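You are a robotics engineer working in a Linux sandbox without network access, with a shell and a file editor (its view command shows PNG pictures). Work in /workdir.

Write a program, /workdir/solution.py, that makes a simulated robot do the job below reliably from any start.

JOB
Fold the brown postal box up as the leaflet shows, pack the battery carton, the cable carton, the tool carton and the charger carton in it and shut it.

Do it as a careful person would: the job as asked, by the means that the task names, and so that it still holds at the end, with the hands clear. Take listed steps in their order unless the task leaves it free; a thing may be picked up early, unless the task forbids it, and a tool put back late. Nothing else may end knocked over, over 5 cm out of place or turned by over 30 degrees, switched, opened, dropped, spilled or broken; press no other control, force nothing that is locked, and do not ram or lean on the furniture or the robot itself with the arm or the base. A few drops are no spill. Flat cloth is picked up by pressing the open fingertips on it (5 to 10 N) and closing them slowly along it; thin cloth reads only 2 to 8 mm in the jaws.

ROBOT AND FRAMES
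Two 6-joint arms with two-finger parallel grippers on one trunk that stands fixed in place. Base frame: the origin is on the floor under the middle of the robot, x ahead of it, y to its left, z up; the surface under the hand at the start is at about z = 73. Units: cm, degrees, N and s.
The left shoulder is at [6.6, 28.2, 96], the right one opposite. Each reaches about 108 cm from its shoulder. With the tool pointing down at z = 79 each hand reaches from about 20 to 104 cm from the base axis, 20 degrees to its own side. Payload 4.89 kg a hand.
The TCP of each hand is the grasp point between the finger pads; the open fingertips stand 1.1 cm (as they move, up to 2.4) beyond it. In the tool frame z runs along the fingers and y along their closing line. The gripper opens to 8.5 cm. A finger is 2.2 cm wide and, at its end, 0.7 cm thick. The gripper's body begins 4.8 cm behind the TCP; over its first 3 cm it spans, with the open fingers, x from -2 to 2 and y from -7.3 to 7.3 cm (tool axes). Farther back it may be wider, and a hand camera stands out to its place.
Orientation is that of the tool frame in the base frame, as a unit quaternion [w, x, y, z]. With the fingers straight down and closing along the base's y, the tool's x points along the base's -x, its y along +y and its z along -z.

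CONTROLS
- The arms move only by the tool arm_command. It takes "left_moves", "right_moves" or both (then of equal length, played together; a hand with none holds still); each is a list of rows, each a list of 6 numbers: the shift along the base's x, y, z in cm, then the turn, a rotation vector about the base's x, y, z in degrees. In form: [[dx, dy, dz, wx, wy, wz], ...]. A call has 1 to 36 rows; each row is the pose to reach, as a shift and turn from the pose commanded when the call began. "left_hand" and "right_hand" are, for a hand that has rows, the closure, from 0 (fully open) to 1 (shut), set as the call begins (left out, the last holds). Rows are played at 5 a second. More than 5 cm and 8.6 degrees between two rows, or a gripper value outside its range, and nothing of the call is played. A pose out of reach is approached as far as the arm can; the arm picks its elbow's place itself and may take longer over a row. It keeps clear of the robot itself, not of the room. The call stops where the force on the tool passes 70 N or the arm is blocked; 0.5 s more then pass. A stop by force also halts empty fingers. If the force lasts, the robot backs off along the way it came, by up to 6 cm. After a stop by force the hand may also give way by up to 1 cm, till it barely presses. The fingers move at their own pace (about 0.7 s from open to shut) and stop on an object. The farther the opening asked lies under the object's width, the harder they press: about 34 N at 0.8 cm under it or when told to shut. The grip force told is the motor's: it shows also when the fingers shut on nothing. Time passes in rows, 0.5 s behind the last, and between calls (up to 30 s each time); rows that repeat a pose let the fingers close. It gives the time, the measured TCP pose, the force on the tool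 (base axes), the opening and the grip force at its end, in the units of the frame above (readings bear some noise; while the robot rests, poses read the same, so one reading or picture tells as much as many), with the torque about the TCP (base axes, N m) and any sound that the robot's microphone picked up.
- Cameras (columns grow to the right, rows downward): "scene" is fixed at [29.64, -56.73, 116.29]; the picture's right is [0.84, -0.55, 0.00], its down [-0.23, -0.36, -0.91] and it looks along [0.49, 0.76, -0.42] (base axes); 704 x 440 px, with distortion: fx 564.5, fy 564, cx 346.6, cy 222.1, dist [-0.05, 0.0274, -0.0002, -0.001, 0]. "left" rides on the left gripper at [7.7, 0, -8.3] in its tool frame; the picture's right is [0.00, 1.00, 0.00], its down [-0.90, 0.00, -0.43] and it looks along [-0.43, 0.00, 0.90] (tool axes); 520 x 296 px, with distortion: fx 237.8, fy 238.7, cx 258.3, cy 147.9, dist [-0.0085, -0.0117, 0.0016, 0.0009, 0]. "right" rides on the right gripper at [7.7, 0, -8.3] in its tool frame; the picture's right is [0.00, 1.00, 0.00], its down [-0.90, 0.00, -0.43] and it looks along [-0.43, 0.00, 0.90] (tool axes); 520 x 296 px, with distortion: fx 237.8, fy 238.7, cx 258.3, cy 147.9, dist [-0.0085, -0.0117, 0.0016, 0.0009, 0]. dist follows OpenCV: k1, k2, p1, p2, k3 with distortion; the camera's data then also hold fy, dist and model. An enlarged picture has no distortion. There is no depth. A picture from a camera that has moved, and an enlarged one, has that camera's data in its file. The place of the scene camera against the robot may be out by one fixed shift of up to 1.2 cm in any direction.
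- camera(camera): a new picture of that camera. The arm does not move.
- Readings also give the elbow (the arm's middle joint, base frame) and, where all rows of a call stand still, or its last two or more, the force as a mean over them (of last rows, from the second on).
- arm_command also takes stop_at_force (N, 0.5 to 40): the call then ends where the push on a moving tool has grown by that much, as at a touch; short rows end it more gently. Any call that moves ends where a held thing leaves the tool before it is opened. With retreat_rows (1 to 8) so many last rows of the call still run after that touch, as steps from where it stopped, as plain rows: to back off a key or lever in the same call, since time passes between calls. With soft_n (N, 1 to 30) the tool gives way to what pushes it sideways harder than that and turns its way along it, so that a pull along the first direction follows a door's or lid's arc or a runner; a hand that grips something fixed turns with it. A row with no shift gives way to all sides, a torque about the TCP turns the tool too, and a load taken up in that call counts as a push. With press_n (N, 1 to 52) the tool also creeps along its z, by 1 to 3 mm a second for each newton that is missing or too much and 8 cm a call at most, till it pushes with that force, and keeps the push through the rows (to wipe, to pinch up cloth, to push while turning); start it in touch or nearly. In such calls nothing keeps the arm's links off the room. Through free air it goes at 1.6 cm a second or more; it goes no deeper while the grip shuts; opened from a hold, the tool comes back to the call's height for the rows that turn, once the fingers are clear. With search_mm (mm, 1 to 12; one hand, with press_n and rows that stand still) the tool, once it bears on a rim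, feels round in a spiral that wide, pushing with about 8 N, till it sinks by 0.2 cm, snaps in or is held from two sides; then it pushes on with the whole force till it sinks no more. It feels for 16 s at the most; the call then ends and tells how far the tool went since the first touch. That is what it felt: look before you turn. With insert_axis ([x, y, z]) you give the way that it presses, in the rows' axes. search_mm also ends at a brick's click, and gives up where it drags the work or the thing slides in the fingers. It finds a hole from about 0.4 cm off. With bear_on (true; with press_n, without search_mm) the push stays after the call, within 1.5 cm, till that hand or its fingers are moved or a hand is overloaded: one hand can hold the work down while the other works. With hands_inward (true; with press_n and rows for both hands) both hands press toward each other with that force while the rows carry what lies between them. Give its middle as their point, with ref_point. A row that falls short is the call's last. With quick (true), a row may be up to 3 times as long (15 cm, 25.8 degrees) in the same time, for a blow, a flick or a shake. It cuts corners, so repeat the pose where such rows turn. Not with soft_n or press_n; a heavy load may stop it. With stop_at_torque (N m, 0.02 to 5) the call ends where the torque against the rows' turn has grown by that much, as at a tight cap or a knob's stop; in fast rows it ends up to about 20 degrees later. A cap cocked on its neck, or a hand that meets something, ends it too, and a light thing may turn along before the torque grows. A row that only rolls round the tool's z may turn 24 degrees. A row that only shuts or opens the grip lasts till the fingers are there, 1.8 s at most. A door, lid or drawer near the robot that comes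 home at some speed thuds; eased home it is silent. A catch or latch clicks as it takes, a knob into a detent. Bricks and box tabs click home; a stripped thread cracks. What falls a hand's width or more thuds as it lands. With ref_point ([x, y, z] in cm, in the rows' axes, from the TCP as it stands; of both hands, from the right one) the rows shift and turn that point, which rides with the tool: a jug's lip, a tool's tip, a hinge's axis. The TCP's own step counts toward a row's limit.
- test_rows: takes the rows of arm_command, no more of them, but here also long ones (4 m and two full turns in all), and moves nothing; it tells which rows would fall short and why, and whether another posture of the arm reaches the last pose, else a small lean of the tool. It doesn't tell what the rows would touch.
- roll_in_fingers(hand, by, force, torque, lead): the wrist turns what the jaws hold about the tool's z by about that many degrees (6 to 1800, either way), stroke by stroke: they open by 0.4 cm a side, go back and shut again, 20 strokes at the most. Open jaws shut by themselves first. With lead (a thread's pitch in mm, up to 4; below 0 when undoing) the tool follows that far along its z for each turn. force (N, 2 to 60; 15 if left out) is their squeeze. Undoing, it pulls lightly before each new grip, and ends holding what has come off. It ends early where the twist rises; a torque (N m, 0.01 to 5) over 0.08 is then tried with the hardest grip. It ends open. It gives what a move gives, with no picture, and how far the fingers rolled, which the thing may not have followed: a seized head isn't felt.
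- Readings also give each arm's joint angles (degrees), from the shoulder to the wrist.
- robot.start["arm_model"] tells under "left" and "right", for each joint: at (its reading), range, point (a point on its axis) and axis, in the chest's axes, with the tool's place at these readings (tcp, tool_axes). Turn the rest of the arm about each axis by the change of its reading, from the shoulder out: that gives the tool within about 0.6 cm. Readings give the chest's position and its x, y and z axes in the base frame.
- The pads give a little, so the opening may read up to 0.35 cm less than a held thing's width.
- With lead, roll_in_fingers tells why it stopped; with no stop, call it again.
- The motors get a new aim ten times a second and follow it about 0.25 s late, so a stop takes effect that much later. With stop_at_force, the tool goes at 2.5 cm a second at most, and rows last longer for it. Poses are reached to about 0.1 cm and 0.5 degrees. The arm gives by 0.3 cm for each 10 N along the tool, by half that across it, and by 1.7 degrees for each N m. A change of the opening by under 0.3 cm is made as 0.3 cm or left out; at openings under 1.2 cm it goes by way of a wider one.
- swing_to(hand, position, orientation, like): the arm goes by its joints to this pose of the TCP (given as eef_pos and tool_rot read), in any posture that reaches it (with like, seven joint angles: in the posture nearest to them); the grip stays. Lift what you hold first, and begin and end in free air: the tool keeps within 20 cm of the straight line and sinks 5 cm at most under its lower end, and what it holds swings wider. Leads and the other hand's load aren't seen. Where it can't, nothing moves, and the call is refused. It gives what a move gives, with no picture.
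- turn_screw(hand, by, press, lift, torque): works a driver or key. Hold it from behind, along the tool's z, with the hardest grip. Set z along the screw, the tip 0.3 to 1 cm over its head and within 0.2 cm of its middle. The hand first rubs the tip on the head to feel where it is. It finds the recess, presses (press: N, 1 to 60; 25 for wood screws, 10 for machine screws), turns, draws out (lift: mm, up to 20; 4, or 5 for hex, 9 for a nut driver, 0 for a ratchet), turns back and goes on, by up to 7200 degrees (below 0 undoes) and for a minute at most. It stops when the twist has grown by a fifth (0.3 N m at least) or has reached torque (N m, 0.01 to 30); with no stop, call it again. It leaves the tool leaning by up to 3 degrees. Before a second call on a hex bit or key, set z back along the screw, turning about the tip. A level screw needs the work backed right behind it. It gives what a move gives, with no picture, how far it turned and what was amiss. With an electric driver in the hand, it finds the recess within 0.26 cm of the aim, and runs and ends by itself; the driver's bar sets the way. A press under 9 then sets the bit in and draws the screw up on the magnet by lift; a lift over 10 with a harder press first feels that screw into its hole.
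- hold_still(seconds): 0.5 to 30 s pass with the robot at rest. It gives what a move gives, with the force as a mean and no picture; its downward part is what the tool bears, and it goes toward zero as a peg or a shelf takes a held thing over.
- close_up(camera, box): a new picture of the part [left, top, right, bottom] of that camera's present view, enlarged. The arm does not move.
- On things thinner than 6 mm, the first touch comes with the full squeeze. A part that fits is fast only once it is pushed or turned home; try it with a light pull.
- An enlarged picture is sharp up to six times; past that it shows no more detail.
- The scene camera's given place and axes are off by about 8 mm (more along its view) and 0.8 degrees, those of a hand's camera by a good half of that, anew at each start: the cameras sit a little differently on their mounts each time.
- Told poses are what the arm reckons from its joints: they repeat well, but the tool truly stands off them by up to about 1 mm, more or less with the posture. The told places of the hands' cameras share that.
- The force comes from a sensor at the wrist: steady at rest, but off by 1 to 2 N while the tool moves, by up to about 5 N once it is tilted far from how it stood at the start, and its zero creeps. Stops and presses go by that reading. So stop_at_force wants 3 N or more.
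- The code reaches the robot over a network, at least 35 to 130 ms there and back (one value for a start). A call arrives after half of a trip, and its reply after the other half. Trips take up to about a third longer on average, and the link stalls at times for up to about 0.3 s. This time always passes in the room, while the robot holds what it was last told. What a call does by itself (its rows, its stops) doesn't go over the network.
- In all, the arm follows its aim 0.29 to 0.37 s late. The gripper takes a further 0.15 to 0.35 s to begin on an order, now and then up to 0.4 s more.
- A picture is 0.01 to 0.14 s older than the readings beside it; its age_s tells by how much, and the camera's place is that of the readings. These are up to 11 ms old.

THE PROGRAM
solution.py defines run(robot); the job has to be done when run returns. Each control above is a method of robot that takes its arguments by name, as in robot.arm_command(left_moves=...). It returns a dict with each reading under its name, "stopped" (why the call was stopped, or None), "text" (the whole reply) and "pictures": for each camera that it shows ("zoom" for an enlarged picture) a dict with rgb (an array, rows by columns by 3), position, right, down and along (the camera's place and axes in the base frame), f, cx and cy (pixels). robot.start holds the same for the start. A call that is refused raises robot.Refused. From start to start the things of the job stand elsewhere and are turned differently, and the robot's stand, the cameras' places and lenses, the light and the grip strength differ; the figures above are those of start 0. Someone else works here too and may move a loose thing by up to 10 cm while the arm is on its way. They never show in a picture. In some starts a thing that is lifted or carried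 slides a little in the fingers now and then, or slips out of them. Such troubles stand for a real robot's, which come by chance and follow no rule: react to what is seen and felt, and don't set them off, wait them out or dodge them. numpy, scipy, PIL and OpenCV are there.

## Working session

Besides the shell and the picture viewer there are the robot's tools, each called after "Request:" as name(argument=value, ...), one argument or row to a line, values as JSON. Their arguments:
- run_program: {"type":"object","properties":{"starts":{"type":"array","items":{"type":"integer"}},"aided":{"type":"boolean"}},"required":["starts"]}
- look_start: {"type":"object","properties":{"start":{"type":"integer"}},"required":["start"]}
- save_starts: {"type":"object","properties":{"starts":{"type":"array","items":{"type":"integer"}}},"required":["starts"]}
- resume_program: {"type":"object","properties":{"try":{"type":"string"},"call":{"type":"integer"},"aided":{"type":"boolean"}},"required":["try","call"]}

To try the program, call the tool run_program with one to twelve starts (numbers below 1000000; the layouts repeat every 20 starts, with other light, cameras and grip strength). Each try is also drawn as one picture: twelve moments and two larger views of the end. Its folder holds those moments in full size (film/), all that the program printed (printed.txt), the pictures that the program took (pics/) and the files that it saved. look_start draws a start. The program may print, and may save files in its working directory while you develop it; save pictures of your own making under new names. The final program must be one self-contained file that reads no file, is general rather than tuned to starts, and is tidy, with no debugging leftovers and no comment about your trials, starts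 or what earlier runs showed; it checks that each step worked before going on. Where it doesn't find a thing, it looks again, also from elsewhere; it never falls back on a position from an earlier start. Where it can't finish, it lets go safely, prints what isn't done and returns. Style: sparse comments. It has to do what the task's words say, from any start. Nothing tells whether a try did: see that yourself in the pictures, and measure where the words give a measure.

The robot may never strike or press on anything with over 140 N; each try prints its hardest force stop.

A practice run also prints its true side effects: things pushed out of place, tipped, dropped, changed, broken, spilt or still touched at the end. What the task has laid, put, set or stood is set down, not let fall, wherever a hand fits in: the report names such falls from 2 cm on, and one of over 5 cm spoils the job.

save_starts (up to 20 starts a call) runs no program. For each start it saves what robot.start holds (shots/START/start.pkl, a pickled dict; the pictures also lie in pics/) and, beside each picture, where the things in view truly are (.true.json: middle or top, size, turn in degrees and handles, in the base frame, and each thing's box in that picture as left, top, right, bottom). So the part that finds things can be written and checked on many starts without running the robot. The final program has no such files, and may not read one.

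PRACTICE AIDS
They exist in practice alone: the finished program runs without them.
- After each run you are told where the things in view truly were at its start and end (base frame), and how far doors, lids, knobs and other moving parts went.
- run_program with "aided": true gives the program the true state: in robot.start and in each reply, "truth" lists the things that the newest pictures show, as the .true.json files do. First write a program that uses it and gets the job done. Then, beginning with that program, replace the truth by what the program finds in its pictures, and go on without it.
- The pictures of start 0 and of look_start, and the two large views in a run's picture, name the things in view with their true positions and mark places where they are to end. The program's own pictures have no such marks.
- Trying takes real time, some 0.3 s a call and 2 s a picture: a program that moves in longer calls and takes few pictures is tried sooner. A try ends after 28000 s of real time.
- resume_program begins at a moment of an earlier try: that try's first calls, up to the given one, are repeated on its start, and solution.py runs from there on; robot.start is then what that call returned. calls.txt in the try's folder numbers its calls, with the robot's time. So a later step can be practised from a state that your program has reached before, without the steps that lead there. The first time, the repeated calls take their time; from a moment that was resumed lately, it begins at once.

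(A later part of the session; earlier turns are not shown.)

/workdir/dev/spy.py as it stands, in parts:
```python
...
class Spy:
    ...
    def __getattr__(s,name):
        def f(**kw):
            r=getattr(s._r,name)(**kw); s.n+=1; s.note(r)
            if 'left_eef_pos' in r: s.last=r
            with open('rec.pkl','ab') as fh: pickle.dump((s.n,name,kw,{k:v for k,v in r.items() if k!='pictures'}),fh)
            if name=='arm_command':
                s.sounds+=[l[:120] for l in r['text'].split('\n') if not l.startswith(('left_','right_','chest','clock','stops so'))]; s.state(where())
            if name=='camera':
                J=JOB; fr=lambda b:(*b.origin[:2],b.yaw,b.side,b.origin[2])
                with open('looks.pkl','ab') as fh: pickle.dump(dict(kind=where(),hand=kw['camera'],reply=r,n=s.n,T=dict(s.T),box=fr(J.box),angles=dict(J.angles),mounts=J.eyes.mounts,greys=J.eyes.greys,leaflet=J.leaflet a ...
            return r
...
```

```bash
cd /workdir && ls runs | tail -8; cut -c1-170 runs/035_start0/log.txt | grep -v "^#[0-9]* t=[0-9]* [a-z_.]*:  L([-0-9 ]*|[0-9.]*) R([-0-9 ]*|[0-9.]*)$" | head -330
```

```text
034_start36
034_start37
035_start0
035_start13
035_start2
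035_start3
035_start7
035_start8
#1 t=3 survey.pair:  brow[67.1 10.6 73.1 28] batt[74.0 36.4 73.8 -108] cabl[93.4 42.9 74.0 53] tool[60.5 -15.8 73.9 -113] char[88.0 -15.8 74.2 -25] L(0 -1 0|8.5) R(1 0 0|
#4 t=7 survey.closer_pairs.pair:  L(0 -0 -0|8.5) R(-0 0 0|8.5) left joints allow a turn about the tool's z of: [220.0, -120.0] right joints allow a turn about the tool's 
#7 t=11 survey.closer_pairs.pair:  L(0 -1 0|8.5) R(1 0 0|8.5) left joints allow a turn about the tool's z of: [170.0, -180.0] right joints allow a turn about the tool's z
#10 t=14 survey.closer_pairs.pair:  L(1 -0 0|8.5) R(1 0 0|8.5) left joints allow a turn about the tool's z of: [110.0, -240.0] right joints allow a turn about the tool's 
  FIT survey.calibrate 0.99 [67.1 10.7 28.5] err [-0.04  0.06] 
  FIND survey.spot batt 0.80 [74.   36.37 73.  ] -19 err [-0.   -0.03  0.05]
  FIND survey.spot cabl 0.73 [93.51 42.88 73.  ] -39 err [ 0.11 -0.02  0.  ]
  FIND survey.spot tool 0.13 [53.1  13.19 73.  ] -69 err [-7.4  28.99  0.  ]
  FIND survey.spot tool 0.77 [ 60.51 -15.67  73.  ] -21 err [0.01 0.13 0.  ]
  FIND survey.spot char 0.25 [81.64  3.6  73.  ] 82 err [-6.36 19.4   0.  ]
  FIND survey.spot char 0.64 [ 87.86 -15.83  73.  ] 65 err [-0.14 -0.03  0.  ]
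  FIND survey.spot char 0.35 [31.71 32.03 73.  ] 81 err [-56.29  47.83   0.  ]
  FIND survey.spot char 0.68 [ 87.88 -15.72  73.  ] 64 err [-0.12  0.08  0.  ]
  FIND survey.spot char 0.33 [52.37  4.62 73.  ] -55 err [-35.63  20.42   0.  ]
  FIND survey.spot char 0.56 [ 87.45 -14.77  73.  ] -25 err [-0.55  1.03  0.  ]
  FIND survey.spot char 0.36 [34.79 39.85 73.  ] -2 err [-53.21  55.65   0.  ]
  FIND survey.spot char 0.39 [80.1  16.83 73.  ] -60 err [-7.9  32.63  0.  ]
#13 t=27 raise_side.hold.travel:  L(1 1 -0|3.5) R(0 1 0|8.5) left joints allow a turn about the tool's z of: [120.0, -230.0] right joints allow a turn about the tool's z 
#14 t=30 look.view.travel:  L(1 -0 0|3.5) R(0 0 0|8.5) right joints allow a turn about the tool's z of: [170.0, -170.0]
  FIT look.box.fit 0.96 [67.1 10.7 28.5] err [0.02 0.1 ] 
#16 t=34 raise_side.hold.sink:  L(1 1 -0|3.5) R(0 -0 0|8.5) left joints allow a turn about the tool's z of: [120.0, -230.0]
#17 t=36 raise_side.hold.press:  L(3 4 36|3.8) R(0 0 0|8.5) left joints allow a turn about the tool's z of: [120.0, -230.0]
#18 t=37 raise_side.hold.press:  L(1 2 44|3.8) R(0 0 0|8.5) left joints allow a turn about the tool's z of: [120.0, -230.0]
#19 t=40 look.view.travel:  L(1 2 44|3.8) R(1 0 0|8.5) right joints allow a turn about the tool's z of: [170.0, -170.0]
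  FIT look.box.fit 0.94 [67.1 10.7 28.4] err [-0.1   0.06] 
#21 t=44 raise_panel.pry.travel:  L(2 2 44|3.8) R(0 0 0|0.0) right joints allow a turn about the tool's z of: [170.0, -180.0]
#22 t=46 raise_panel.pry.sink:  L(1 2 43|3.8) R(-0 0 0|0.0) right joints allow a turn about the tool's z of: [170.0, -180.0]
#23 t=49 raise_side.raise_panel.pry:  L(9 2 40|3.8) R(-15 -9 8|0.0) left joints allow a turn about the tool's z of: [120.0, -230.0] right joints allow a turn about the to
#24 t=50 raise_side.raise_panel.pry:  L(9 2 40|3.8) R(-14 -9 8|0.0) right joints allow a turn about the tool's z of: [170.0, -180.0]
#25 t=51 raise_side.raise_panel.pry:  L(9 3 40|3.8) R(-18 -10 9|0.0) right joints allow a turn about the tool's z of: [170.0, -180.0]
#26 t=55 raise_side.raise_panel.pry: Ls=51 L(9 3 40|3.8) R(-11 -5 8|0.0) right joints allow a turn about the tool's z of: [170.0, -180.0]
#27 t=57 raise_side.raise_panel.pry: Ls=23 L(-0 -0 43|3.7) R(0 0 0|0.0) left joints allow a turn about the tool's z of: [120.0, -230.0] right joints allow a turn about th
#28 t=65 raise_side.raise_panel.bend: Ls=145 LFe=-25 LBe=-25 L(1 0 42|3.7) R(-7 -5 7|0.0) right joints allow a turn about the tool's z of: [170.0, -170.0]
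#29 t=71 raise_side.raise_panel.bend: Ls=146 LFe=-26 LBe=-26 L(1 0 42|3.7) R(-6 -5 7|0.0) right joints allow a turn about the tool's z of: [170.0, -170.0]
#30 t=73 raise_side.raise_panel.bend: Ls=86 LFe=-12 LBe=-12 L(1 0 42|3.7) R(-0 -0 0|0.0) right joints allow a turn about the tool's z of: [170.0, -170.0]
#31 t=76 look.view.travel:  L(0 -0 42|3.7) R(1 1 0|8.5) right joints allow a turn about the tool's z of: [170.0, -170.0]
  FIT look.box.fit 0.89 [67.1 10.7 28.5] err [-0.09  0.07] ns=88 nfe=-12 nbe=-11
#33 t=79 raise_sides.raise_side.let_go:  L(1 1 -1|4.5) R(1 1 1|8.5) left joints allow a turn about the tool's z of: [120.0, -230.0]
#34 t=84 put.seek.travel:  L(0 -0 -0|8.5) R(0 0 0|8.5) left joints allow a turn about the tool's z of: [190.0, -150.0] right joints allow a turn about the tool's z of: [1
  FIND put.seek.spot batt 0.85 [73.84 36.34 73.  ] -19 err [-0.16 -0.06  0.05]
#36 t=88 put.pick.travel:  L(0 -0 0|6.4) R(0 0 0|8.5) left joints allow a turn about the tool's z of: [150.0, -200.0] right joints allow a turn about the tool's z of: [19
  FIND put.pick.spot batt 0.85 [73.84 36.34 73.  ] -17 err [-0.16 -0.06  0.05]
#38 t=92 make_room.put.pick:  L(0 -0 0|6.4) R(0 0 0|8.5) left joints allow a turn about the tool's z of: [150.0, -200.0]
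#39 t=94 put.pick.grip:  L(0 -0 0|4.8) R(0 0 0|8.5) left joints allow a turn about the tool's z of: [150.0, -200.0]
#40 t=97 deliver.carry.travel:  batt[72.7 31.4 77.0 -62] L(0 0 -0|4.8) R(0 0 0|8.5) left joints allow a turn about the tool's z of: [200.0, -140.0]
#41 t=101 deliver.carry.travel:  batt[51.6 32.1 80.4 -62] L(0 0 -1|4.8) R(0 0 0|8.5) left joints allow a turn about the tool's z of: [200.0, -150.0]
  FIT deliver.box.fit 0.88 [67.2 10.7 28.5] err [-0.03  0.09] 
  FIND put.deliver.offset_in_hand batt 0.76 [51.37 31.86 79.62] -152 err [-0.23 -0.24  0.07]
  FIND put.deliver.offset_in_hand batt 0.74 [51.72 32.14 79.02] -152 err [ 0.12  0.04 -0.53]
  FIND put.deliver.offset_in_hand batt 0.59 [51.07 31.79 78.52] -152 err [-0.53 -0.31 -1.03]
#44 t=103 deliver.carry.travel:  L(1 -0 -1|4.8) R(0 0 0|8.5) left joints allow a turn about the tool's z of: [200.0, -150.0]
#45 t=107 put.deliver.lower:  batt[51.7 32.2 74.2 -62] L(0 -0 1|4.8) R(0 0 -0|8.5) left joints allow a turn about the tool's z of: [200.0, -150.0]
#46 t=108 put.release.grip:  L(0 -1 1|5.3) R(0 0 -0|8.5) left joints allow a turn about the tool's z of: [200.0, -150.0]
#47 t=110 make_room.put.release:  L(1 -0 -0|5.3) R(0 0 0|8.5) left joints allow a turn about the tool's z of: [200.0, -150.0]
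#48 t=112 put.seek.travel:  L(0 0 -1|8.5) R(0 0 -0|8.5) left joints allow a turn about the tool's z of: [200.0, -150.0] right joints allow a turn about the tool's z of: [
  FIND put.seek.spot batt 0.86 [51.58 31.98 73.3 ] 29 err [-0.12 -0.22  0.05]
#50 t=118 slide_to.take_side.travel:  L(1 -1 -0|8.5) R(1 0 1|2.6) left joints allow a turn about the tool's z of: [180.0, -170.0] right joints allow a turn about the tool
#51 t=121 look.view.travel:  L(0 -1 -0|8.5) R(1 0 2|2.6) left joints allow a turn about the tool's z of: [200.0, -140.0]
  FIT look.box.fit 0.95 [67.1 10.7 28.6] err [-0.15  0.06] 
#53 t=125 take_side.step_aside.travel:  L(0 -1 -0|8.5) R(1 0 1|2.6) left joints allow a turn about the tool's z of: [180.0, -170.0]
#54 t=126 pull_clear.slide_to.take_side:  L(0 -1 -0|8.5) R(1 0 1|2.6) right joints allow a turn about the tool's z of: [270.0, -70.0]
#55 t=128 slide_to.take_side.sink:  L(1 -1 -0|8.5) R(1 0 1|2.6) right joints allow a turn about the tool's z of: [270.0, -70.0]
#56 t=130 slide_to.take_side.grip: Ls=90 L(1 -1 0|8.5) R(1 0 1|0.3) right joints allow a turn about the tool's z of: [270.0, -70.0]
#57 t=133 raise_sides.pull_clear.slide_to:  brow[65.5 9.8 73.2 2] batt[60.6 36.0 74.1 -87] L(0 -1 -0|8.5) R(0 -0 1|0.3) right joints allow a turn about the tool's z of: [
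#58 t=134 slide_to.leave_side.grip: Ls=86 L(1 -1 -0|8.5) R(0 -1 1|2.4) right joints allow a turn about the tool's z of: [240.0, -100.0]
#59 t=136 pull_clear.slide_to.leave_side:  L(1 -1 0|8.5) R(-0 -0 1|2.4) right joints allow a turn about the tool's z of: [240.0, -100.0]
#60 t=138 raise_side.hold.travel:  L(0 -0 0|8.5) R(0 -0 1|3.5) left joints allow a turn about the tool's z of: [150.0, -190.0] right joints allow a turn about the tool's 
#61 t=142 look.view.travel:  L(0 -1 0|8.5) R(0 -1 1|3.5) left joints allow a turn about the tool's z of: [180.0, -160.0]
  FIT look.box.fit 0.92 [65.3 9.8 2.2] err [-0.19 -0.03] 
#63 t=145 raise_side.hold.sink:  L(0 -1 0|8.5) R(0 -0 1|3.5) right joints allow a turn about the tool's z of: [240.0, -100.0]
#64 t=147 raise_side.hold.press:  L(0 -0 -0|8.5) R(3 0 33|3.7) right joints allow a turn about the tool's z of: [240.0, -100.0]
#65 t=148 raise_side.hold.press:  L(0 -0 -0|8.5) R(-0 -3 45|3.8) right joints allow a turn about the tool's z of: [240.0, -100.0]
#66 t=151 look.view.travel:  L(0 -0 0|8.5) R(-1 -3 45|3.8) left joints allow a turn about the tool's z of: [180.0, -160.0]
  FIT look.box.fit 0.91 [65.3 9.8 2.2] err [-0.15  0.02] 
#68 t=156 raise_panel.pry.travel:  post[93.8 13.3 86.3 -88] L(-0 0 0|0.0) R(-1 -2 45|3.8) left joints allow a turn about the tool's z of: [190.0, -150.0]
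#69 t=158 raise_panel.pry.sink:  L(0 -0 0|0.0) R(-1 -2 45|3.8) left joints allow a turn about the tool's z of: [190.0, -150.0]
#70 t=160 raise_side.raise_panel.pry: Rs=1 L(16 -1 -1|0.0) R(-6 -4 47|3.8) left joints allow a turn about the tool's z of: [190.0, -150.0] right joints allow a turn about
#71 t=161 raise_side.raise_panel.pry: Rs=2 L(20 -2 -1|0.0) R(-6 -4 47|3.8) left joints allow a turn about the tool's z of: [190.0, -150.0]
#72 t=165 raise_side.raise_panel.pry: Rs=50 L(7 0 2|0.0) R(-6 -4 46|3.8) left joints allow a turn about the tool's z of: [190.0, -150.0]
#73 t=167 raise_side.raise_panel.pry: Rs=23 L(0 0 0|0.0) R(-1 -1 45|3.8) left joints allow a turn about the tool's z of: [190.0, -150.0] right joints allow a turn about t
#74 t=174 raise_side.raise_panel.bend: Rs=143 RFe=-18 RBe=-18 L(6 0 8|0.0) R(-1 -1 44|3.8) left joints allow a turn about the tool's z of: [180.0, -160.0]
#75 t=181 raise_side.raise_panel.bend: Rs=144 RFe=-20 RBe=-20 L(5 0 8|0.0) R(-2 -1 45|3.8) left joints allow a turn about the tool's z of: [180.0, -160.0]
#76 t=183 raise_side.raise_panel.bend: Rs=85 RFe=-8 RBe=-8 L(-0 -1 -0|0.0) R(-2 -1 45|3.8) left joints allow a turn about the tool's z of: [180.0, -160.0]
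#77 t=186 look.view.travel:  L(0 -1 -1|8.5) R(-2 -1 45|3.8) left joints allow a turn about the tool's z of: [180.0, -160.0]
  FIT look.box.fit 0.91 [65.3 9.8 2.4] err [-0.07 -0.  ] fs=87 ffe=-8 fbe=-8
#79 t=188 raise_sides.raise_side.let_go:  L(-0 -1 -1|8.5) R(0 -0 0|4.6) right joints allow a turn about the tool's z of: [240.0, -100.0]
#80 t=194 fold_ears.hold.travel:  L(1 0 -0|3.5) R(0 0 0|4.6) left joints allow a turn about the tool's z of: [80.0, -260.0] right joints allow a turn about the tool's z o
#81 t=197 look.view.travel:  L(1 0 -1|3.5) R(1 1 0|8.5) right joints allow a turn about the tool's z of: [150.0, -190.0]
  FIT look.box.fit 0.90 [65.4 9.9 2.4] err [0.02 0.09] 
#83 t=201 fold_ears.hold.sink:  L(1 0 -0|3.5) R(1 0 0|8.5) left joints allow a turn about the tool's z of: [80.0, -260.0]
#84 t=202 fold_ears.hold.press:  L(2 -1 28|3.7) R(1 1 0|8.5) left joints allow a turn about the tool's z of: [80.0, -260.0]
#85 t=204 fold_ears.hold.press:  L(-0 0 34|3.7) R(0 1 0|8.5) left joints allow a turn about the tool's z of: [80.0, -260.0]
#86 t=207 look.view.travel:  L(-0 0 34|3.7) R(0 1 1|8.5) right joints allow a turn about the tool's z of: [150.0, -190.0]
  FIT look.box.fit 0.96 [65.4 9.9 2.3] err [-0.01  0.11] 
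#88 t=211 fold_ears.fold_ear.travel:  L(-0 -0 34|3.7) R(-1 -0 0|0.0) right joints allow a turn about the tool's z of: [140.0, -200.0]
#89 t=219 fold_ears.fold_ear: Ls=81 LFe=156 L(0 0 34|3.7) R(1 0 -0|0.0) right joints allow a turn about the tool's z of: [280.0, -60.0]
#90 t=220 fold_ears.fold_ear:  L(-0 0 34|3.7) R(1 0 -0|0.0) right joints allow a turn about the tool's z of: [280.0, -60.0]
#91 t=224 fold_ears.fold_ear: LFe=90 L(-0 0 34|3.7) R(-0 0 0|0.0) right joints allow a turn about the tool's z of: [230.0, -110.0]
#92 t=228 fold_ears.fold_ear.travel:  L(-0 0 34|3.7) R(0 1 1|0.0) right joints allow a turn about the tool's z of: [150.0, -190.0]
#93 t=236 fold_ears.fold_ear: Rs=79 RFe=156 L(0 0 34|3.7) R(-2 -1 0|0.0) right joints allow a turn about the tool's z of: [10.0, -330.0]
#94 t=237 fold_ears.fold_ear:  L(0 0 34|3.7) R(-1 -0 0|0.0) right joints allow a turn about the tool's z of: [10.0, -330.0]
#95 t=240 fold_ears.fold_ear: RFe=90 L(-0 0 34|3.7) R(-0 1 0|0.0) right joints allow a turn about the tool's z of: [80.0, -270.0]
#96 t=245 look.view.travel:  L(0 -0 34|3.7) R(1 0 0|8.5) right joints allow a turn about the tool's z of: [150.0, -190.0]
  FIT look.box.fit 0.96 [65.4 9.9 2.3] err [-0.08  0.09] ns=83 fs=81 nfe=89 ffe=90
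#98 t=247 fold_ears.let_go:  L(0 0 -1|4.5) R(1 0 0|8.5) left joints allow a turn about the tool's z of: [80.0, -260.0]
#99 t=252 fold_ears.hold.travel:  L(1 -1 -0|4.5) R(0 -0 1|6.0) left joints allow a turn about the tool's z of: [150.0, -190.0] right joints allow a turn about the tool's 
#100 t=256 look.view.travel:  L(-1 -1 0|8.5) R(0 0 0|6.0) left joints allow a turn about the tool's z of: [180.0, -160.0]
  FIT look.box.fit 0.94 [65.3 9.8 2.4] err [-0.17  0.03] 
#102 t=260 fold_ears.hold.sink:  L(-0 -1 0|8.5) R(0 0 0|6.0) right joints allow a turn about the tool's z of: [250.0, -100.0]
#103 t=262 fold_ears.hold.press:  L(-1 -1 0|8.5) R(1 1 18|6.2) right joints allow a turn about the tool's z of: [250.0, -100.0]
#104 t=263 fold_ears.hold.press: T=1 L(-1 -1 0|8.5) R(-1 -2 25|6.2) right joints allow a turn about the tool's z of: [250.0, -100.0]
#105 t=266 look.view.travel:  L(-0 -2 0|8.5) R(1 -0 24|6.2) left joints allow a turn about the tool's z of: [180.0, -160.0]
  FIT look.box.fit 0.93 [65.3 9.8 2.4] err [-0.07  0.01] 
#107 t=270 fold_ears.fold_ear.travel:  L(1 -0 0|0.0) R(0 0 24|6.2) left joints allow a turn about the tool's z of: [190.0, -150.0]
#108 t=278 fold_ears.fold_ear: Ls=80 LBe=155 L(1 0 0|0.0) R(0 -1 24|6.2) left joints allow a turn about the tool's z of: [50.0, -290.0]
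#109 t=279 fold_ears.fold_ear:  L(1 0 0|0.0) R(1 -1 24|6.2) left joints allow a turn about the tool's z of: [50.0, -290.0]
#110 t=282 fold_ears.fold_ear: LBe=89 L(1 0 -0|0.0) R(0 -1 24|6.2) left joints allow a turn about the tool's z of: [100.0, -240.0]
#111 t=287 fold_ears.fold_ear.travel: RFe=89 L(0 -1 -0|0.0) R(0 -1 24|6.2) left joints allow a turn about the tool's z of: [180.0, -160.0]
#112 t=295 fold_ears.fold_ear: Rs=80 RBe=154 L(0 1 -0|0.0) R(0 -0 24|6.2) left joints allow a turn about the tool's z of: [320.0, -20.0]
#113 t=296 fold_ears.fold_ear:  L(0 1 -1|0.0) R(0 -0 24|6.2) left joints allow a turn about the tool's z of: [320.0, -20.0]
#114 t=299 fold_ears.fold_ear: RBe=88 L(1 -0 -0|0.0) R(0 -0 24|6.2) left joints allow a turn about the tool's z of: [250.0, -90.0]
#115 t=303 look.view.travel:  L(0 -1 -1|8.5) R(0 -1 24|6.2) left joints allow a turn about the tool's z of: [180.0, -160.0]
  FIT look.box.fit 0.95 [65.4 9.8 2.4] err [-0.04  0.02] ns=82 fs=81 nbe=90 fbe=90
< truncated lines 132-221 >
...allow a turn about the tool's z of: [140.0, -210.0]
#203 t=488 deliver.carry.travel:  tool[62.5 -5.8 77.1 -88] L(1 0 0|8.5) R(-0 -0 0|3.4) right joints allow a turn about the tool's z of: [150.0, -190.0]
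#204 t=491 deliver.carry.travel:  tool[62.6 7.0 80.4 -88] L(0 -0 1|8.5) R(0 0 -0|3.4) right joints allow a turn about the tool's z of: [140.0, -200.0]
  FIT deliver.box.fit 0.95 [65.3 9.8 2.3] err [-0.07 -0.03] 
  FIND put.deliver.offset_in_hand tool 0.82 [62.45  7.05 79.7 ] -178 err [-0.15  0.05  0.2 ]
  FIND put.deliver.offset_in_hand tool 0.73 [62.97  7.07 79.1 ] -178 err [ 0.37  0.07 -0.4 ]
  FIND put.deliver.offset_in_hand tool 0.32 [63.83  7.1  78.6 ] -178 err [ 1.23  0.1  -0.9 ]
#207 t=494 deliver.carry.travel:  L(0 -0 0|8.5) R(0 0 -0|3.4) right joints allow a turn about the tool's z of: [140.0, -200.0]
#208 t=497 put.deliver.lower:  tool[62.7 7.0 74.2 -88] L(1 -0 1|8.5) R(0 0 2|3.4) right joints allow a turn about the tool's z of: [140.0, -200.0]
#209 t=498 put.release.grip:  L(1 -0 0|8.5) R(-0 0 0|3.9) right joints allow a turn about the tool's z of: [140.0, -200.0]
#210 t=500 pack.put.release:  L(1 -0 0|8.5) R(0 0 0|3.9) right joints allow a turn about the tool's z of: [140.0, -200.0]
#211 t=502 put.seek.travel:  L(0 0 0|8.5) R(-0 0 -0|8.5) left joints allow a turn about the tool's z of: [150.0, -190.0] right joints allow a turn about the tool's z of: 
  FIND put.seek.spot tool 0.75 [62.71  7.08 73.3 ] 3 err [0.01 0.08 0.  ]
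#213 t=506 put.seek.travel:  L(1 0 -1|8.5) R(-0 0 0|8.5) left joints allow a turn about the tool's z of: [150.0, -190.0] right joints allow a turn about the tool's z of: 
  FIND put.seek.spot char 0.77 [ 88.04 -15.89  73.  ] 65 err [ 0.04 -0.09  0.  ]
#215 t=511 put.pick.travel:  L(0 0 -1|8.5) R(-0 0 0|6.0) left joints allow a turn about the tool's z of: [150.0, -190.0] right joints allow a turn about the tool's z of: 
  FIND put.pick.spot char 0.76 [ 87.97 -15.86  73.  ] 65 err [-0.03 -0.06  0.  ]
#217 t=515 pack.put.pick:  L(1 0 -1|8.5) R(-0 0 0|6.0) right joints allow a turn about the tool's z of: [230.0, -110.0]
#218 t=517 put.pick.grip:  L(1 0 -1|8.5) R(-0 0 0|4.4) right joints allow a turn about the tool's z of: [230.0, -110.0]
#219 t=521 deliver.carry.travel:  char[78.6 -5.1 77.4 -88] L(1 1 -1|8.5) R(0 0 -0|4.4) right joints allow a turn about the tool's z of: [160.0, -190.0]
#220 t=524 deliver.carry.travel:  char[70.1 7.3 80.8 -88] L(0 1 -0|8.5) R(0 0 -0|4.4) right joints allow a turn about the tool's z of: [150.0, -200.0]
  FIT deliver.box.fit 0.95 [65.3 9.8 2.3] err [-0.07 -0.03] 
  FIND put.deliver.offset_in_hand char 0.70 [69.91  7.41 79.72] -178 err [-0.19  0.11  0.12]
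  FIND put.deliver.offset_in_hand char 0.75 [70.36  7.37 79.12] -178 err [ 0.26  0.07 -0.48]
  FIND put.deliver.offset_in_hand char 0.55 [70.79  7.47 78.62] -178 err [ 0.69  0.17 -0.98]
#223 t=527 deliver.carry.travel:  char[69.9 7.3 81.1 -88] L(-0 0 -1|8.5) R(0 0 -0|4.4) right joints allow a turn about the tool's z of: [150.0, -200.0]
#224 t=530 put.deliver.lower:  char[69.9 7.3 74.9 -88] L(0 0 -0|8.5) R(-0 0 0|4.4) right joints allow a turn about the tool's z of: [150.0, -200.0]
#225 t=532 put.release.grip:  char[69.9 7.3 74.5 -87] L(0 0 -0|8.5) R(-0 0 1|4.9) right joints allow a turn about the tool's z of: [150.0, -200.0]
#226 t=534 pack.put.release:  L(0 0 -1|8.5) R(-0 0 -0|4.9) right joints allow a turn about the tool's z of: [150.0, -200.0]
#227 t=536 put.seek.travel:  L(0 1 -1|8.5) R(-0 0 0|8.5) left joints allow a turn about the tool's z of: [150.0, -190.0] right joints allow a turn about the tool's z of: 
  FIND put.seek.spot char 0.87 [69.85  7.38 73.3 ] 3 err [-0.05  0.08  0.  ]
#229 t=540 put.seek.travel:  L(0 -0 0|8.5) R(-0 1 -0|8.5) left joints allow a turn about the tool's z of: [190.0, -150.0] right joints allow a turn about the tool's z of:
  FIND put.seek.spot batt 0.86 [61.9  12.77 73.3 ] 3 err [ 0.   -0.13  0.05]
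#231 t=543 put.seek.travel:  L(0 0 0|8.5) R(-0 1 -0|8.5) left joints allow a turn about the tool's z of: [190.0, -160.0] right joints allow a turn about the tool's z of: 
  FIND put.seek.spot cabl 0.85 [69.47 13.37 73.3 ] 1 err [-0.13 -0.03  0.  ]
#233 t=546 put.seek.travel:  L(0 0 0|8.5) R(-0 1 0|8.5) left joints allow a turn about the tool's z of: [190.0, -150.0] right joints allow a turn about the tool's z of: [
  FIND put.seek.spot tool 0.77 [62.41  6.98 73.3 ] 3 err [-0.29 -0.02  0.  ]
#235 t=548 put.seek.travel:  L(0 0 -1|8.5) R(-1 1 0|8.5) left joints allow a turn about the tool's z of: [190.0, -150.0] right joints allow a turn about the tool's z of: 
  FIND put.seek.spot char 0.87 [69.63  7.21 73.3 ] 3 err [-0.27 -0.09  0.  ]
#237 t=554 slide_to.take_side.travel:  L(0 -1 -1|8.5) R(-0 -0 1|2.6) left joints allow a turn about the tool's z of: [150.0, -190.0] right joints allow a turn about the t
#238 t=557 look.view.travel:  L(0 -0 -1|8.5) R(-0 -0 1|2.6) left joints allow a turn about the tool's z of: [180.0, -170.0]
  FIT look.box.fit 0.97 [65.3 9.7 2.3] err [-0.09 -0.07] 
#240 t=561 take_side.step_aside.travel:  L(0 -0 -0|8.5) R(-0 0 0|2.6) left joints allow a turn about the tool's z of: [150.0, -190.0]
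#241 t=562 centre_box.slide_to.take_side:  L(0 0 -0|8.5) R(-0 0 1|2.6) right joints allow a turn about the tool's z of: [240.0, -100.0]
#242 t=564 slide_to.take_side.sink:  L(1 -0 -0|8.5) R(0 0 1|2.6) right joints allow a turn about the tool's z of: [240.0, -100.0]
#243 t=566 slide_to.take_side.grip:  L(0 -0 -0|8.5) R(-0 0 1|0.3) right joints allow a turn about the tool's z of: [240.0, -100.0]
#244 t=571 crease_wings.centre_box.slide_to: Ls=90 brow[66.3 -11.8 73.2 2] batt[62.8 -8.7 74.2 -87] cabl[70.5 -8.2 74.3 92] tool[63.5 -14.6 74.2 -88] char[70.8 -14.3 74.5
#245 t=572 slide_to.leave_side.grip:  L(0 -0 -0|8.5) R(-0 0 1|2.4) right joints allow a turn about the tool's z of: [260.0, -80.0]
#246 t=573 centre_box.slide_to.leave_side:  L(0 -0 0|8.5) R(-0 0 0|2.4) right joints allow a turn about the tool's z of: [270.0, -70.0]
#247 t=577 crease_wings.hold.travel:  L(0 -0 -0|8.5) R(0 0 1|3.5) left joints allow a turn about the tool's z of: [170.0, -170.0] right joints allow a turn about the tool
#248 t=579 look.view.travel:  L(0 -1 -0|8.5) R(-0 -0 1|3.5) left joints allow a turn about the tool's z of: [180.0, -160.0]
  FIT look.box.fit 0.95 [66.2 -11.8 2.4] err [-0.09 -0.02] 
#250 t=583 crease_wings.hold.sink:  L(-0 -1 -0|8.5) R(-0 0 1|3.5) right joints allow a turn about the tool's z of: [240.0, -100.0]
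#251 t=585 crease_wings.hold.press:  L(0 -1 0|8.5) R(1 -2 31|3.7) right joints allow a turn about the tool's z of: [240.0, -100.0]
#252 t=586 crease_wings.hold.press:  L(-0 -1 -0|8.5) R(-1 0 42|3.8) right joints allow a turn about the tool's z of: [240.0, -100.0]
#253 t=589 look.view.travel:  L(0 -0 -0|8.5) R(-2 0 42|3.8) left joints allow a turn about the tool's z of: [180.0, -160.0]
  FIT look.box.fit 0.92 [66.2 -11.8 2.3] err [-0.1  -0.04] 
#255 t=594 raise_panel.pry.travel:  L(0 -0 -0|0.0) R(-1 1 42|3.8) left joints allow a turn about the tool's z of: [200.0, -150.0]
#256 t=596 raise_panel.pry.sink:  L(0 -1 0|0.0) R(-1 0 43|3.8) left joints allow a turn about the tool's z of: [200.0, -150.0]
#257 t=598 crease_wings.raise_panel.pry:  L(-15 0 5|0.0) R(6 2 40|3.8) left joints allow a turn about the tool's z of: [200.0, -150.0] right joints allow a turn about the
#258 t=600 crease_wings.raise_panel.pry:  L(-17 -1 6|0.0) R(6 2 40|3.8) left joints allow a turn about the tool's z of: [200.0, -150.0]
#259 t=603 crease_wings.raise_panel.pry: Lw=50 L(-10 -0 4|0.0) R(6 2 40|3.8) left joints allow a turn about the tool's z of: [190.0, -150.0]
#260 t=605 crease_wings.raise_panel.pry: Lw=22 L(0 -0 0|0.0) R(-3 1 42|3.7) left joints allow a turn about the tool's z of: [200.0, -150.0] right joints allow a turn abou
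#261 t=608 crease_wings.raise_panel.bend: Lw=97 L(-4 2 2|0.0) R(-3 2 42|3.7) left joints allow a turn about the tool's z of: [190.0, -150.0]
#262 t=610 crease_wings.raise_panel.bend: Lw=49 L(1 1 -0|0.0) R(-3 2 42|3.7) left joints allow a turn about the tool's z of: [190.0, -150.0]
#263 t=613 look.view.travel:  L(-0 -1 -0|8.5) R(-3 2 42|3.7) left joints allow a turn about the tool's z of: [180.0, -160.0]
  FIT look.box.fit 0.96 [66.2 -11.9 2.2] err [-0.06  0.05] nw=50
#265 t=617 raise_panel.pry.travel:  L(1 0 1|0.0) R(-3 2 42|3.7) left joints allow a turn about the tool's z of: [190.0, -160.0]
#266 t=620 raise_panel.pry.sink:  L(1 -0 1|0.0) R(-2 2 42|3.7) left joints allow a turn about the tool's z of: [190.0, -160.0]
#267 t=622 crease_wings.raise_panel.pry: Rw=3 L(16 -2 -1|0.0) R(-7 1 44|3.8) left joints allow a turn about the tool's z of: [190.0, -150.0] right joints allow a turn abo
#268 t=623 crease_wings.raise_panel.pry: Rw=4 L(20 -0 -1|0.0) R(-7 1 45|3.7) left joints allow a turn about the tool's z of: [190.0, -150.0]
#269 t=626 crease_wings.raise_panel.pry: Rw=52 L(8 2 2|0.0) R(-7 2 44|3.7) left joints allow a turn about the tool's z of: [190.0, -150.0]
#270 t=628 crease_wings.raise_panel.pry: Rw=24 L(0 1 0|0.0) R(-2 1 43|3.7) left joints allow a turn about the tool's z of: [190.0, -160.0] right joints allow a turn about
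#271 t=632 crease_wings.raise_panel.bend: Rw=98 L(4 -1 -0|0.0) R(-2 0 43|3.7) left joints allow a turn about the tool's z of: [180.0, -160.0]
#272 t=634 crease_wings.raise_panel.bend: Rw=50 L(0 -1 -0|0.0) R(-2 1 43|3.7) left joints allow a turn about the tool's z of: [180.0, -160.0]
#273 t=636 look.view.travel:  L(0 -1 -1|8.5) R(-2 1 42|3.7) left joints allow a turn about the tool's z of: [180.0, -160.0]
  FIT look.box.fit 0.94 [66.2 -11.8 2.3] err [-0.1  -0.04] fw=52
#275 t=638 crease_wings.let_go:  L(0 -1 -0|8.5) R(0 0 0|4.5) right joints allow a turn about the tool's z of: [240.0, -100.0]
#276 t=643 crease_flap.hold.travel:  L(-0 -0 -0|8.5) R(-0 0 1|3.5) left joints allow a turn about the tool's z of: [170.0, -170.0] right joints allow a turn about the too
#277 t=645 look.view.travel:  L(-0 -1 -0|8.5) R(-0 0 1|3.5) left joints allow a turn about the tool's z of: [180.0, -160.0]
  FIT look.box.fit 0.94 [66.3 -11.8 2.4] err [0.02 0.08] 
#279 t=649 crease_flap.hold.sink:  L(-0 -1 -0|8.5) R(-0 0 1|3.5) right joints allow a turn about the tool's z of: [240.0, -100.0]
#280 t=651 crease_flap.hold.press:  L(-1 -1 -0|8.5) R(1 -0 32|3.7) right joints allow a turn about the tool's z of: [240.0, -100.0]
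#281 t=652 crease_flap.hold.press:  L(-1 -1 -0|8.5) R(-1 -0 42|3.8) right joints allow a turn about the tool's z of: [240.0, -100.0]
#282 t=656 look.view.travel:  L(-1 -1 -0|8.5) R(-1 -1 42|3.8) left joints allow a turn about the tool's z of: [180.0, -160.0]
  FIT look.box.fit 0.93 [66.3 -11.8 2.3] err [-0.04 -0.01] 
#284 t=661 raise_panel.pry.travel:  L(0 -0 0|0.0) R(-1 -1 42|3.8) left joints allow a turn about the tool's z of: [90.0, -250.0]
#285 t=663 raise_panel.pry.sink:  L(0 0 0|0.0) R(-1 -0 42|3.8) left joints allow a turn about the tool's z of: [90.0, -250.0]
#286 t=665 crease_flap.raise_panel.pry:  L(-2 12 2|0.0) R(-2 -10 42|3.8) left joints allow a turn about the tool's z of: [90.0, -250.0] right joints allow a turn about th
#287 t=666 crease_flap.raise_panel.pry:  L(-3 20 3|0.0) R(-2 -11 43|3.8) left joints allow a turn about the tool's z of: [90.0, -250.0]
#288 t=670 crease_flap.raise_panel.pry: Fl=51 L(-3 9 6|0.0) R(-1 -10 43|3.8) left joints allow a turn about the tool's z of: [90.0, -250.0]
#289 t=672 crease_flap.raise_panel.pry: Fl=23 L(0 0 0|0.0) R(-0 -2 42|3.8) left joints allow a turn about the tool's z of: [90.0, -250.0] right joints allow a turn about 
#290 t=680 crease_flap.raise_panel.bend: Fl=157 L(0 -0 2|0.0) R(-0 -1 42|3.8) left joints allow a turn about the tool's z of: [90.0, -250.0]
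#291 t=682 crease_flap.raise_panel.bend: Fl=158 L(0 -1 2|0.0) R(-0 -1 42|3.8) left joints allow a turn about the tool's z of: [90.0, -250.0]
#292 t=684 crease_flap.raise_panel.bend: Fl=92 L(1 0 -0|0.0) R(-0 -1 42|3.8) left joints allow a turn about the tool's z of: [90.0, -260.0]
#293 t=689 look.view.travel:  L(0 -1 0|8.5) R(-0 -1 42|3.8) left joints allow a turn about the tool's z of: [180.0, -160.0]
  FIT look.box.fit 0.91 [66.2 -11.9 2.3] err [-0.07  0.03] f=83
#295 t=691 crease_flap.let_go:  L(0 -1 -0|8.5) R(-0 0 0|4.6) right joints allow a turn about the tool's z of: [240.0, -100.0]
#296 t=695 raise_back.take_side.travel:  L(1 -0 0|8.5) R(-0 -0 1|2.6) left joints allow a turn about the tool's z of: [170.0, -170.0] right joints allow a turn about the 
#297 t=699 look.view.travel:  L(-1 -1 0|8.5) R(-0 -0 1|2.6) left joints allow a turn about the tool's z of: [190.0, -150.0]
  FIT look.box.fit 0.86 [66.2 -11.9 2.3] err [-0.1   0.02] 
#299 t=702 take_side.step_aside.travel:  L(1 -0 0|8.5) R(-0 -0 1|2.6) left joints allow a turn about the tool's z of: [170.0, -170.0]
#300 t=703 shut.raise_back.take_side:  L(1 -0 0|8.5) R(0 0 2|2.6) right joints allow a turn about the tool's z of: [260.0, -80.0]
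#301 t=706 raise_back.take_side.sink:  L(1 -0 0|8.5) R(-0 -0 1|2.6) right joints allow a turn about the tool's z of: [260.0, -80.0]
#302 t=708 raise_back.take_side.grip:  L(1 -0 0|8.5) R(0 0 2|0.3) right joints allow a turn about the tool's z of: [260.0, -80.0]
#303 t=711 raise_back.lift_lid.travel:  L(0 -1 0|3.0) R(-0 -0 1|0.3) left joints allow a turn about the tool's z of: [190.0, -150.0]
#304 t=714 raise_back.lift_lid.sink:  L(1 -1 0|3.0) R(-1 -1 2|0.3) left joints allow a turn about the tool's z of: [190.0, -150.0]
#305 t=716 raise_back.lift_lid.grip: Fl=97 L(0 -0 1|0.3) R(-1 -0 1|0.3) left joints allow a turn about the tool's z of: [190.0, -150.0]
#306 t=720 shut.raise_back.lift_lid: Lid=11 Fl=95 brow[66.3 -11.7 73.4 2 tilt2] batt[62.8 -8.7 74.5 -87 tilt2] cabl[70.4 -8.1 74.6 92 tilt2] tool[63.5 -14.5 74.4 -88 tilt
#307 t=723 shut.raise_back.lift_lid: Lid=2 Fl=97 brow[66.2 -11.8 73.2 2 tilt1] batt[62.8 -8.7 74.3 -87 tilt1] cabl[70.4 -8.1 74.4 92 tilt1] L(0 -3 0|0.3) R(0 1 3|0.3) lef
#308 t=724 raise_back.lift_lid.grip: Lid=-1 Fl=92 tool[63.5 -14.6 74.2 -88] char[70.7 -14.3 74.5 -87] L(0 -0 1|3.0) R(-0 1 3|0.3) left joints allow a turn about the tool'
#309 t=725 shut.raise_back.lift_lid:  L(0 0 0|3.0) R(0 1 3|0.3) left joints allow a turn about the tool's z of: [200.0, -140.0]
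#310 t=730 shut.raise_back.travel:  L(0 0 -1|0.0) R(-0 1 2|0.3) left joints allow a turn about the tool's z of: [80.0, -260.0]
#311 t=737 shut.raise_back: LBe=90 B=90 Lid=36 L(0 0 0|0.0) R(-0 -0 2|0.3) left joints allow a turn about the tool's z of: [110.0, -230.0]
#312 t=739 raise_back.leave_side.grip:  batt[62.7 -8.8 74.1 -87] L(0 0 0|0.0) R(0 0 1|2.4) right joints allow a turn about the tool's z of: [260.0, -80.0]
#313 t=740 shut.raise_back.leave_side:  L(1 1 -0|0.0) R(0 0 1|2.4) right joints allow a turn about the tool's z of: [270.0, -70.0]
#314 t=743 shut.raise_back:  L(0 1 0|0.0) R(-1 1 0|2.4) right joints allow a turn about the tool's z of: [170.0, -170.0]
#315 t=746 look.view.travel:  L(0 0 0|0.0) R(1 1 1|8.5) right joints allow a turn about the tool's z of: [170.0, -170.0]
```

```bash
cd /workdir && sed -i "s/'clock','stops so'))\]/'clock','stops so')) and 'joints allow' not in l]/" dev/spy.py && cat > v.sh <<'E'
#!/bin/bash
# v.sh RUNDIR FROM TO : compact log
cd /workdir; awk -v a=$2 -v b=$3 '/^#/{n=substr($1,2)+0} n>=a && n<=b' runs/$1/log.txt | sed -E "s/(left|right) joints allow a turn about the tool's z of: \[[^]]*\]//g; s/-0([ |])/0\1/g; s/ t=[0-9]+//; s/  +/ /g; s/[LR]\(-?[01] -?[01] -?[012]\|8.5\)//g" | cut -c1-${4:-200}
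E
chmod +x v.sh; ./v.sh 035_start0 315 400
```

```text
#315 look.view.travel: L(0 0 0|0.0)  
 FIT look.box.fit 0.78 [66.1 -11.8 2.9] err [-0.06 0.07] l=36
 FIT look.box.fit 0.78 [66.2 -11.8 2.7] err [-0.04 0.07] l=36
#317 shut.wings_in: cabl[70.3 -8.3 74.3 93] L(0 0 0|0.0) R(0 1 0|4.5) 
#318 shut.wings_in.travel: RBe=90 brow[66.2 -12.0 73.1 3] tool[63.5 -14.8 74.2 -87] L(1 1 0|0.0) R(1 2 1|4.5) 
#319 shut.wings_in: L(1 1 0|0.0) R(0 1 1|4.5) 
#320 shut.wings_in: LBe=89 RBe=89 B=88 Lid=29 L(1 1 0|0.0) R(1 1 1|4.5) 
#321 shut.wings_in: LBe=90 Lid=28 L(1 1 -1|4.5) R(1 2 1|4.5) 
#322 shut.wings_in: L(1 1 -1|4.5) R(1 2 1|4.5) 
#323 shut.wings_in.both: LBe=89 B=87 Lid=35 Lw=91 Rw=96 L(-4 0 1|4.6) R(5 1 2|4.6) 
#324 shut.wings_in.both: Lid=64 Rw=97 cabl[70.3 -8.1 74.3 94] L(-4 0 1|4.6) R(4 2 2|4.6) 
#325 shut.wings_in.both: Lw=88 Rw=87 L(1 1 0|4.5) R(1 1 1|4.5) 
#326 shut.wings_in: LBe=90 L(1 1 0|4.5) R(1 1 1|4.5) 
#327 look.view.travel: L(1 2 0|4.5)  
 FIT look.box.fit 0.85 [66.1 -11.9 4.0] err [-0.06 0.14] l=65
#329 shut.tuck_flap.travel: L(1 1 0|4.5) R(0 0 2|0.0) 
#330 shut.tuck_flap: Lid=66 batt[62.7 -9.0 74.1 -86] tool[63.6 -15.0 74.2 -86] char[70.8 -14.5 74.5 -86] L(0 2 1|4.5) R(0 0 1|0.0) 
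#331 shut.tuck_flap: Lid=71 Fl=109 char[70.8 -14.3 74.5 -85] L(0 2 1|4.5) R(0 -1 2|0.0) 
#332 shut.tuck_flap: Lid=77 Fl=111 brow[66.2 -11.8 73.1 5] batt[62.5 -8.9 74.1 -84] cabl[70.1 -7.9 74.3 95] tool[63.6 -14.8 74.2 -85] char[70.8 -14.1 74.5 -84] L(1 2 3|4.5) R(0 -2 0|0.0) 
#333 shut.tuck_flap: Lid=78 Fl=97 L(2 1 1|4.5) R(0 0 1|0.0) 
#334 shut.tuck_flap: Lid=88 Rw=88 Fl=92 L(1 1 -1|4.5) R(0 0 3|0.0) 
#335 shut.tuck_flap: L(1 1 -1|4.5) R(0 0 3|0.0) 
#336 tuck_flap.step_aside.travel: Lid=89 L(0 0 0|4.5) R(0 0 2|0.0) 
#337 shut.tuck_flap: L(0 0 0|4.5) R(0 0 2|0.0) 
#338 shut.tuck_flap: L(0 0 -1|4.5) R(0 0 1|0.0) 
#339 shut.view.travel: L(0 0 0|4.5) R(1 2 1|8.5) 
#341 shut.view.travel: RBe=90 B=90   
 FIT shut.box.fit 0.89 [66.1 -11.8 5.3] err [-0.03 -0.01] bw=91 l=88 nw=66 fw=88 f=90
PRINT Could not shut the lid: the lid does not stay shut
#343 withdraw:   
#344 withdraw.grip:   
#345 withdraw:   
#346 withdraw.grip:   
#347 withdraw.travel:   
#348 take_stock.pair:   
 FIT take_stock.box.fit 0.93 [66.2 -11.7 5.2] err [0.06 0.06] bw=92 l=121 nw=83 fw=88
 FIND take_stock.spot batt 0.17 [39. 39.35 73. ] -90 err [-23.5 48.25 -0.25]
 FIND take_stock.spot batt 0.18 [44.69 -6.51 73. ] 50 err [-17.81 2.39 -0.25]
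 FIND take_stock.spot cabl 0.12 [50.6 57.74 73. ] 30 err [-19.5 65.64 -0.3 ]
 FIND take_stock.spot cabl 0.23 [ 69.52 -61.89 73. ] 74 err [ -0.58 -53.99 -0.3 ]
 FIND take_stock.spot tool 0.12 [60.77 -4.93 73. ] 10 err [-2.83 9.97 -0.3 ]
 FIND take_stock.spot tool 0.38 [ 58.69 -45.13 73. ] -69 err [ -4.91 -30.23 -0.3 ]
 FIND take_stock.spot char 0.25 [39.24 28.38 73. ] 84 err [-31.56 42.58 -0.3 ]
 FIND take_stock.spot char 0.30 [ 40.17 -37.28 73. ] 83 err [-30.63 -23.08 -0.3 ]
#351 shut.travel: L(0 1 0|4.5)  
#352 shut.tuck_flap.travel: L(1 0 0|4.5) R(0 0 2|0.0) 
#353 shut.tuck_flap: L(1 1 0|4.5) R(0 0 2|0.0) 
#354 shut.tuck_flap: L(1 1 -1|4.5) R(0 0 1|0.0) 
#355 shut.tuck_flap: L(1 0 0|4.5) R(0 0 1|0.0) 
#356 shut.tuck_flap: L(0 0 0|4.5) R(0 0 1|0.0) 
#357 shut.tuck_flap: L(1 0 0|4.5) R(0 0 2|0.0) 
#358 shut.tuck_flap: L(1 1 -1|4.5) R(0 0 1|0.0) 
#359 tuck_flap.step_aside.travel: L(0 -1 0|4.5) R(0 0 1|0.0) 
#360 shut.tuck_flap: L(0 0 0|4.5) R(0 0 2|0.0) 
#361 shut.tuck_flap: L(0 0 0|4.5) R(1 0 1|0.0) 
#362 shut.view.travel: L(0 -1 0|4.5)  
#363 view.travel.settle: L(0 -1 0|4.5)  
#365 shut.view.travel:   
 FIT shut.box.fit 0.92 [66.1 -11.8 5.4] err [-0.02 -0.01] bw=91 l=92 nw=83 fw=88 f=90
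PRINT The box is folded, packed and shut.
```

```bash
cd /workdir && for s in 2 3 8 13; do echo == $s; grep -E "FIT shut|FIT .*take_stock|PRINT|CRASH" runs/035_start$s/log.txt | cut -c1-150; done; grep -E "PRINT|CRASH" runs/035_start7/log.txt | cut -c1-200
```

```text
== 2
  FIT shut.box.fit 0.96 [50.6 12.1 -1.4] err [-0.03  0.01] bw=91 l=87 nw=88 fw=88 f=90
PRINT The box is folded, packed and shut.
== 3
  FIT shut.box.fit 0.96 [55.9 -12.0 3.4] err [ 0.14 -0.03] bw=92 l=88 nw=88 fw=88 f=90
PRINT The box is folded, packed and shut.
== 8
  FIT shut.box.fit 0.94 [60.5 -12.0 2.9] err [-0.01 -0.15] bw=91 l=88 nw=66 fw=88 f=90
PRINT Could not shut the lid: the lid does not stay shut
  FIT take_stock.box.fit 0.93 [60.4 -12.0 3.0] err [-0.12 -0.12] bw=91 l=118 nw=74 fw=88
  FIT shut.box.fit 0.96 [60.5 -12.1 2.9] err [-0.02 -0.16] bw=91 l=87 nw=74 fw=88 f=90
PRINT The box is folded, packed and shut.
== 13
  FIT shut.box.fit 0.97 [50.3 -11.9 2.9] err [-0.03  0.05] bw=92 l=88 nw=88 fw=88 f=90
PRINT The box is folded, packed and shut.
PRINT Could not raise the sides: left hand out of reach, approached as far as the arm can
PRINT Could not raise the sides: left hand out of reach, approached as far as the arm can
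PRINT Could not raise the sides: left hand out of reach, approached as far as the arm can
PRINT Could not raise the sides: left hand out of reach, approached as far as the arm can
PRINT Not done: raise the sides, fold the front ears in, fold the back ears in, roll the front wall over, pack the cartons, crease the lid's wings, crease the lid's flap, shut the lid
```

```bash
cd /workdir && for s in 3 13 0; do echo == $s; ./v.sh 035_start$s 0 400 | grep -E " (T|I|F)=|click" | tail -14; done
```

```text
== 3
#123 roll_front: LFe=90 RFe=90 I=50 L(-1 -1 33|3.7) R(-1 3 4|2.6) 
#124 roll_front: I=59 L(-1 -1 33|3.7) R(-1 0 4|2.6) 
#125 roll_front: F=89 T=88 I=74 L(-1 -2 33|3.7) R(0 5 6|2.2) 
#126 roll_front: Rs=89 T=70 I=104 L(-1 -1 33|3.7) R(1 3 -6|1.4) 
#127 roll_front: Ls=88 Rs=88 F=90 I=107 L(-1 -2 32|3.7) R(-1 -8 7|1.2) 
#128 roll_front: F=89 T=69 I=106 L(-1 -5 34|3.7) R(2 13 -5|1.5) 
#129 roll_front: F=90 T=73 I=107 L(0 -5 33|3.7) R(-2 0 7|0.9) 
#130 roll_front: Ls=89 T=76 I=103 L(-1 -5 33|3.7) R(-1 0 0|3.0) 
#132 roll_front.travel: Rs=89 I=102 L(-1 -5 33|3.7) R(0 0 0|0.0) 
#133 roll_front.press: T=81 I=98 L(-1 -5 33|3.7) R(1 -1 13|0.0) heard: click, click
#134 roll_front.press: T=83 I=96 L(0 -5 33|3.7) R(2 0 18|0.0) 
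#135 roll_front: T=85 I=94 L(0 -4 33|3.7) R(2 0 17|0.0) 
#136 roll_front.let_go: F=89 T=86 L(-1 -5 33|3.7) R(-1 0 -1|0.8) 
#312 shut.tuck_flap: T=85 Lid=67 L(0 -1 2|4.5) R(-2 -1 2|0.0) 
== 13
#122 roll_front: Ls=85 Rs=85 LFe=105 RFe=105 F=91 T=52 I=44 L(0 2 34|3.7) R(-3 4 11|4.9) 
#123 roll_front: Ls=88 Rs=88 LFe=94 RFe=94 T=76 I=48 L(-1 2 34|3.7) R(0 0 4|4.1) 
#124 roll_front: Ls=89 Rs=89 LFe=91 RFe=91 F=89 T=91 I=44 L(-1 2 34|3.7) R(1 1 3|3.3) 
#125 roll_front: Ls=90 Rs=90 LFe=90 RFe=90 T=97 I=50 L(0 2 34|3.7) R(-1 0 5|2.6) 
#126 roll_front: I=60 L(0 2 34|3.7) R(0 -2 5|2.6) 
#127 roll_front: Ls=89 Rs=88 T=79 I=89 L(-1 2 34|3.7) R(-3 -2 5|1.8) 
#128 roll_front: Ls=88 T=71 I=104 L(-1 3 35|3.6) R(0 3 -4|1.4) 
#129 roll_front: F=90 T=72 I=109 L(0 2 34|3.7) R(-2 -7 1|0.9) 
#130 roll_front: T=75 I=104 L(-1 2 34|3.7) R(0 0 0|3.0) 
#132 roll_front.travel: T=76 I=103 L(-1 2 35|3.6) R(0 0 0|0.0) 
#133 roll_front.press: Ls=89 Rs=89 T=82 I=97 L(-1 2 34|3.7) R(3 0 14|0.0) heard: click, click
#134 roll_front.press: T=85 I=94 L(0 2 34|3.7) R(-1 1 20|0.0) 
#135 roll_front: T=88 I=91 L(0 2 34|3.7) R(-1 1 19|0.0) 
#136 roll_front.let_go: F=89 L(-1 2 35|3.7) R(0 0 0|0.8) 
== 0
#144 roll_front: T=97 I=58 L(0 1 4|3.5) R(0 0 -2|2.6) stopped in row 3 (right hand): the held thing left the tool; the commanded pose is now the measured one
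#145 roll_front: T=98 L(2 2 38|3.7) R(-1 -4 7|2.6) 
#146 roll_front: Ls=89 Rs=89 F=89 T=87 I=76 L(2 2 38|3.8) R(-1 -2 6|2.1) 
#147 roll_front: Rs=88 T=72 I=100 L(1 2 38|3.8) R(3 -4 -1|1.4) 
#148 roll_front: Ls=88 F=90 T=69 I=105 L(1 2 38|3.8) R(0 -9 8|1.3) 
#149 roll_front: T=67 I=107 L(1 2 38|3.8) R(3 7 -1|1.4) 
#150 roll_front: Ls=89 Rs=89 T=77 I=103 L(1 2 38|3.8) R(0 -4 7|0.9) 
#151 roll_front: T=78 I=101 L(1 2 38|3.8) R(0 0 0|3.0) 
#154 roll_front.press: T=81 I=98 L(1 2 38|3.8) R(2 0 10|0.0) heard: click, click
#155 roll_front.press: T=82 L(2 2 38|3.8) R(2 3 14|0.0) 
#156 roll_front.press: F=89 T=85 I=94 L(1 1 37|3.8) R(1 7 13|0.0) 
#157 roll_front.press: F=90 T=89 I=90 L(1 2 37|3.8) R(1 0 18|0.0) 
#158 roll_front: T=90 I=89 L(1 1 37|3.8) R(0 0 18|0.0) 
#159 roll_front.let_go: F=89 L(1 1 38|3.8) R(0 0 0|0.8) 
```

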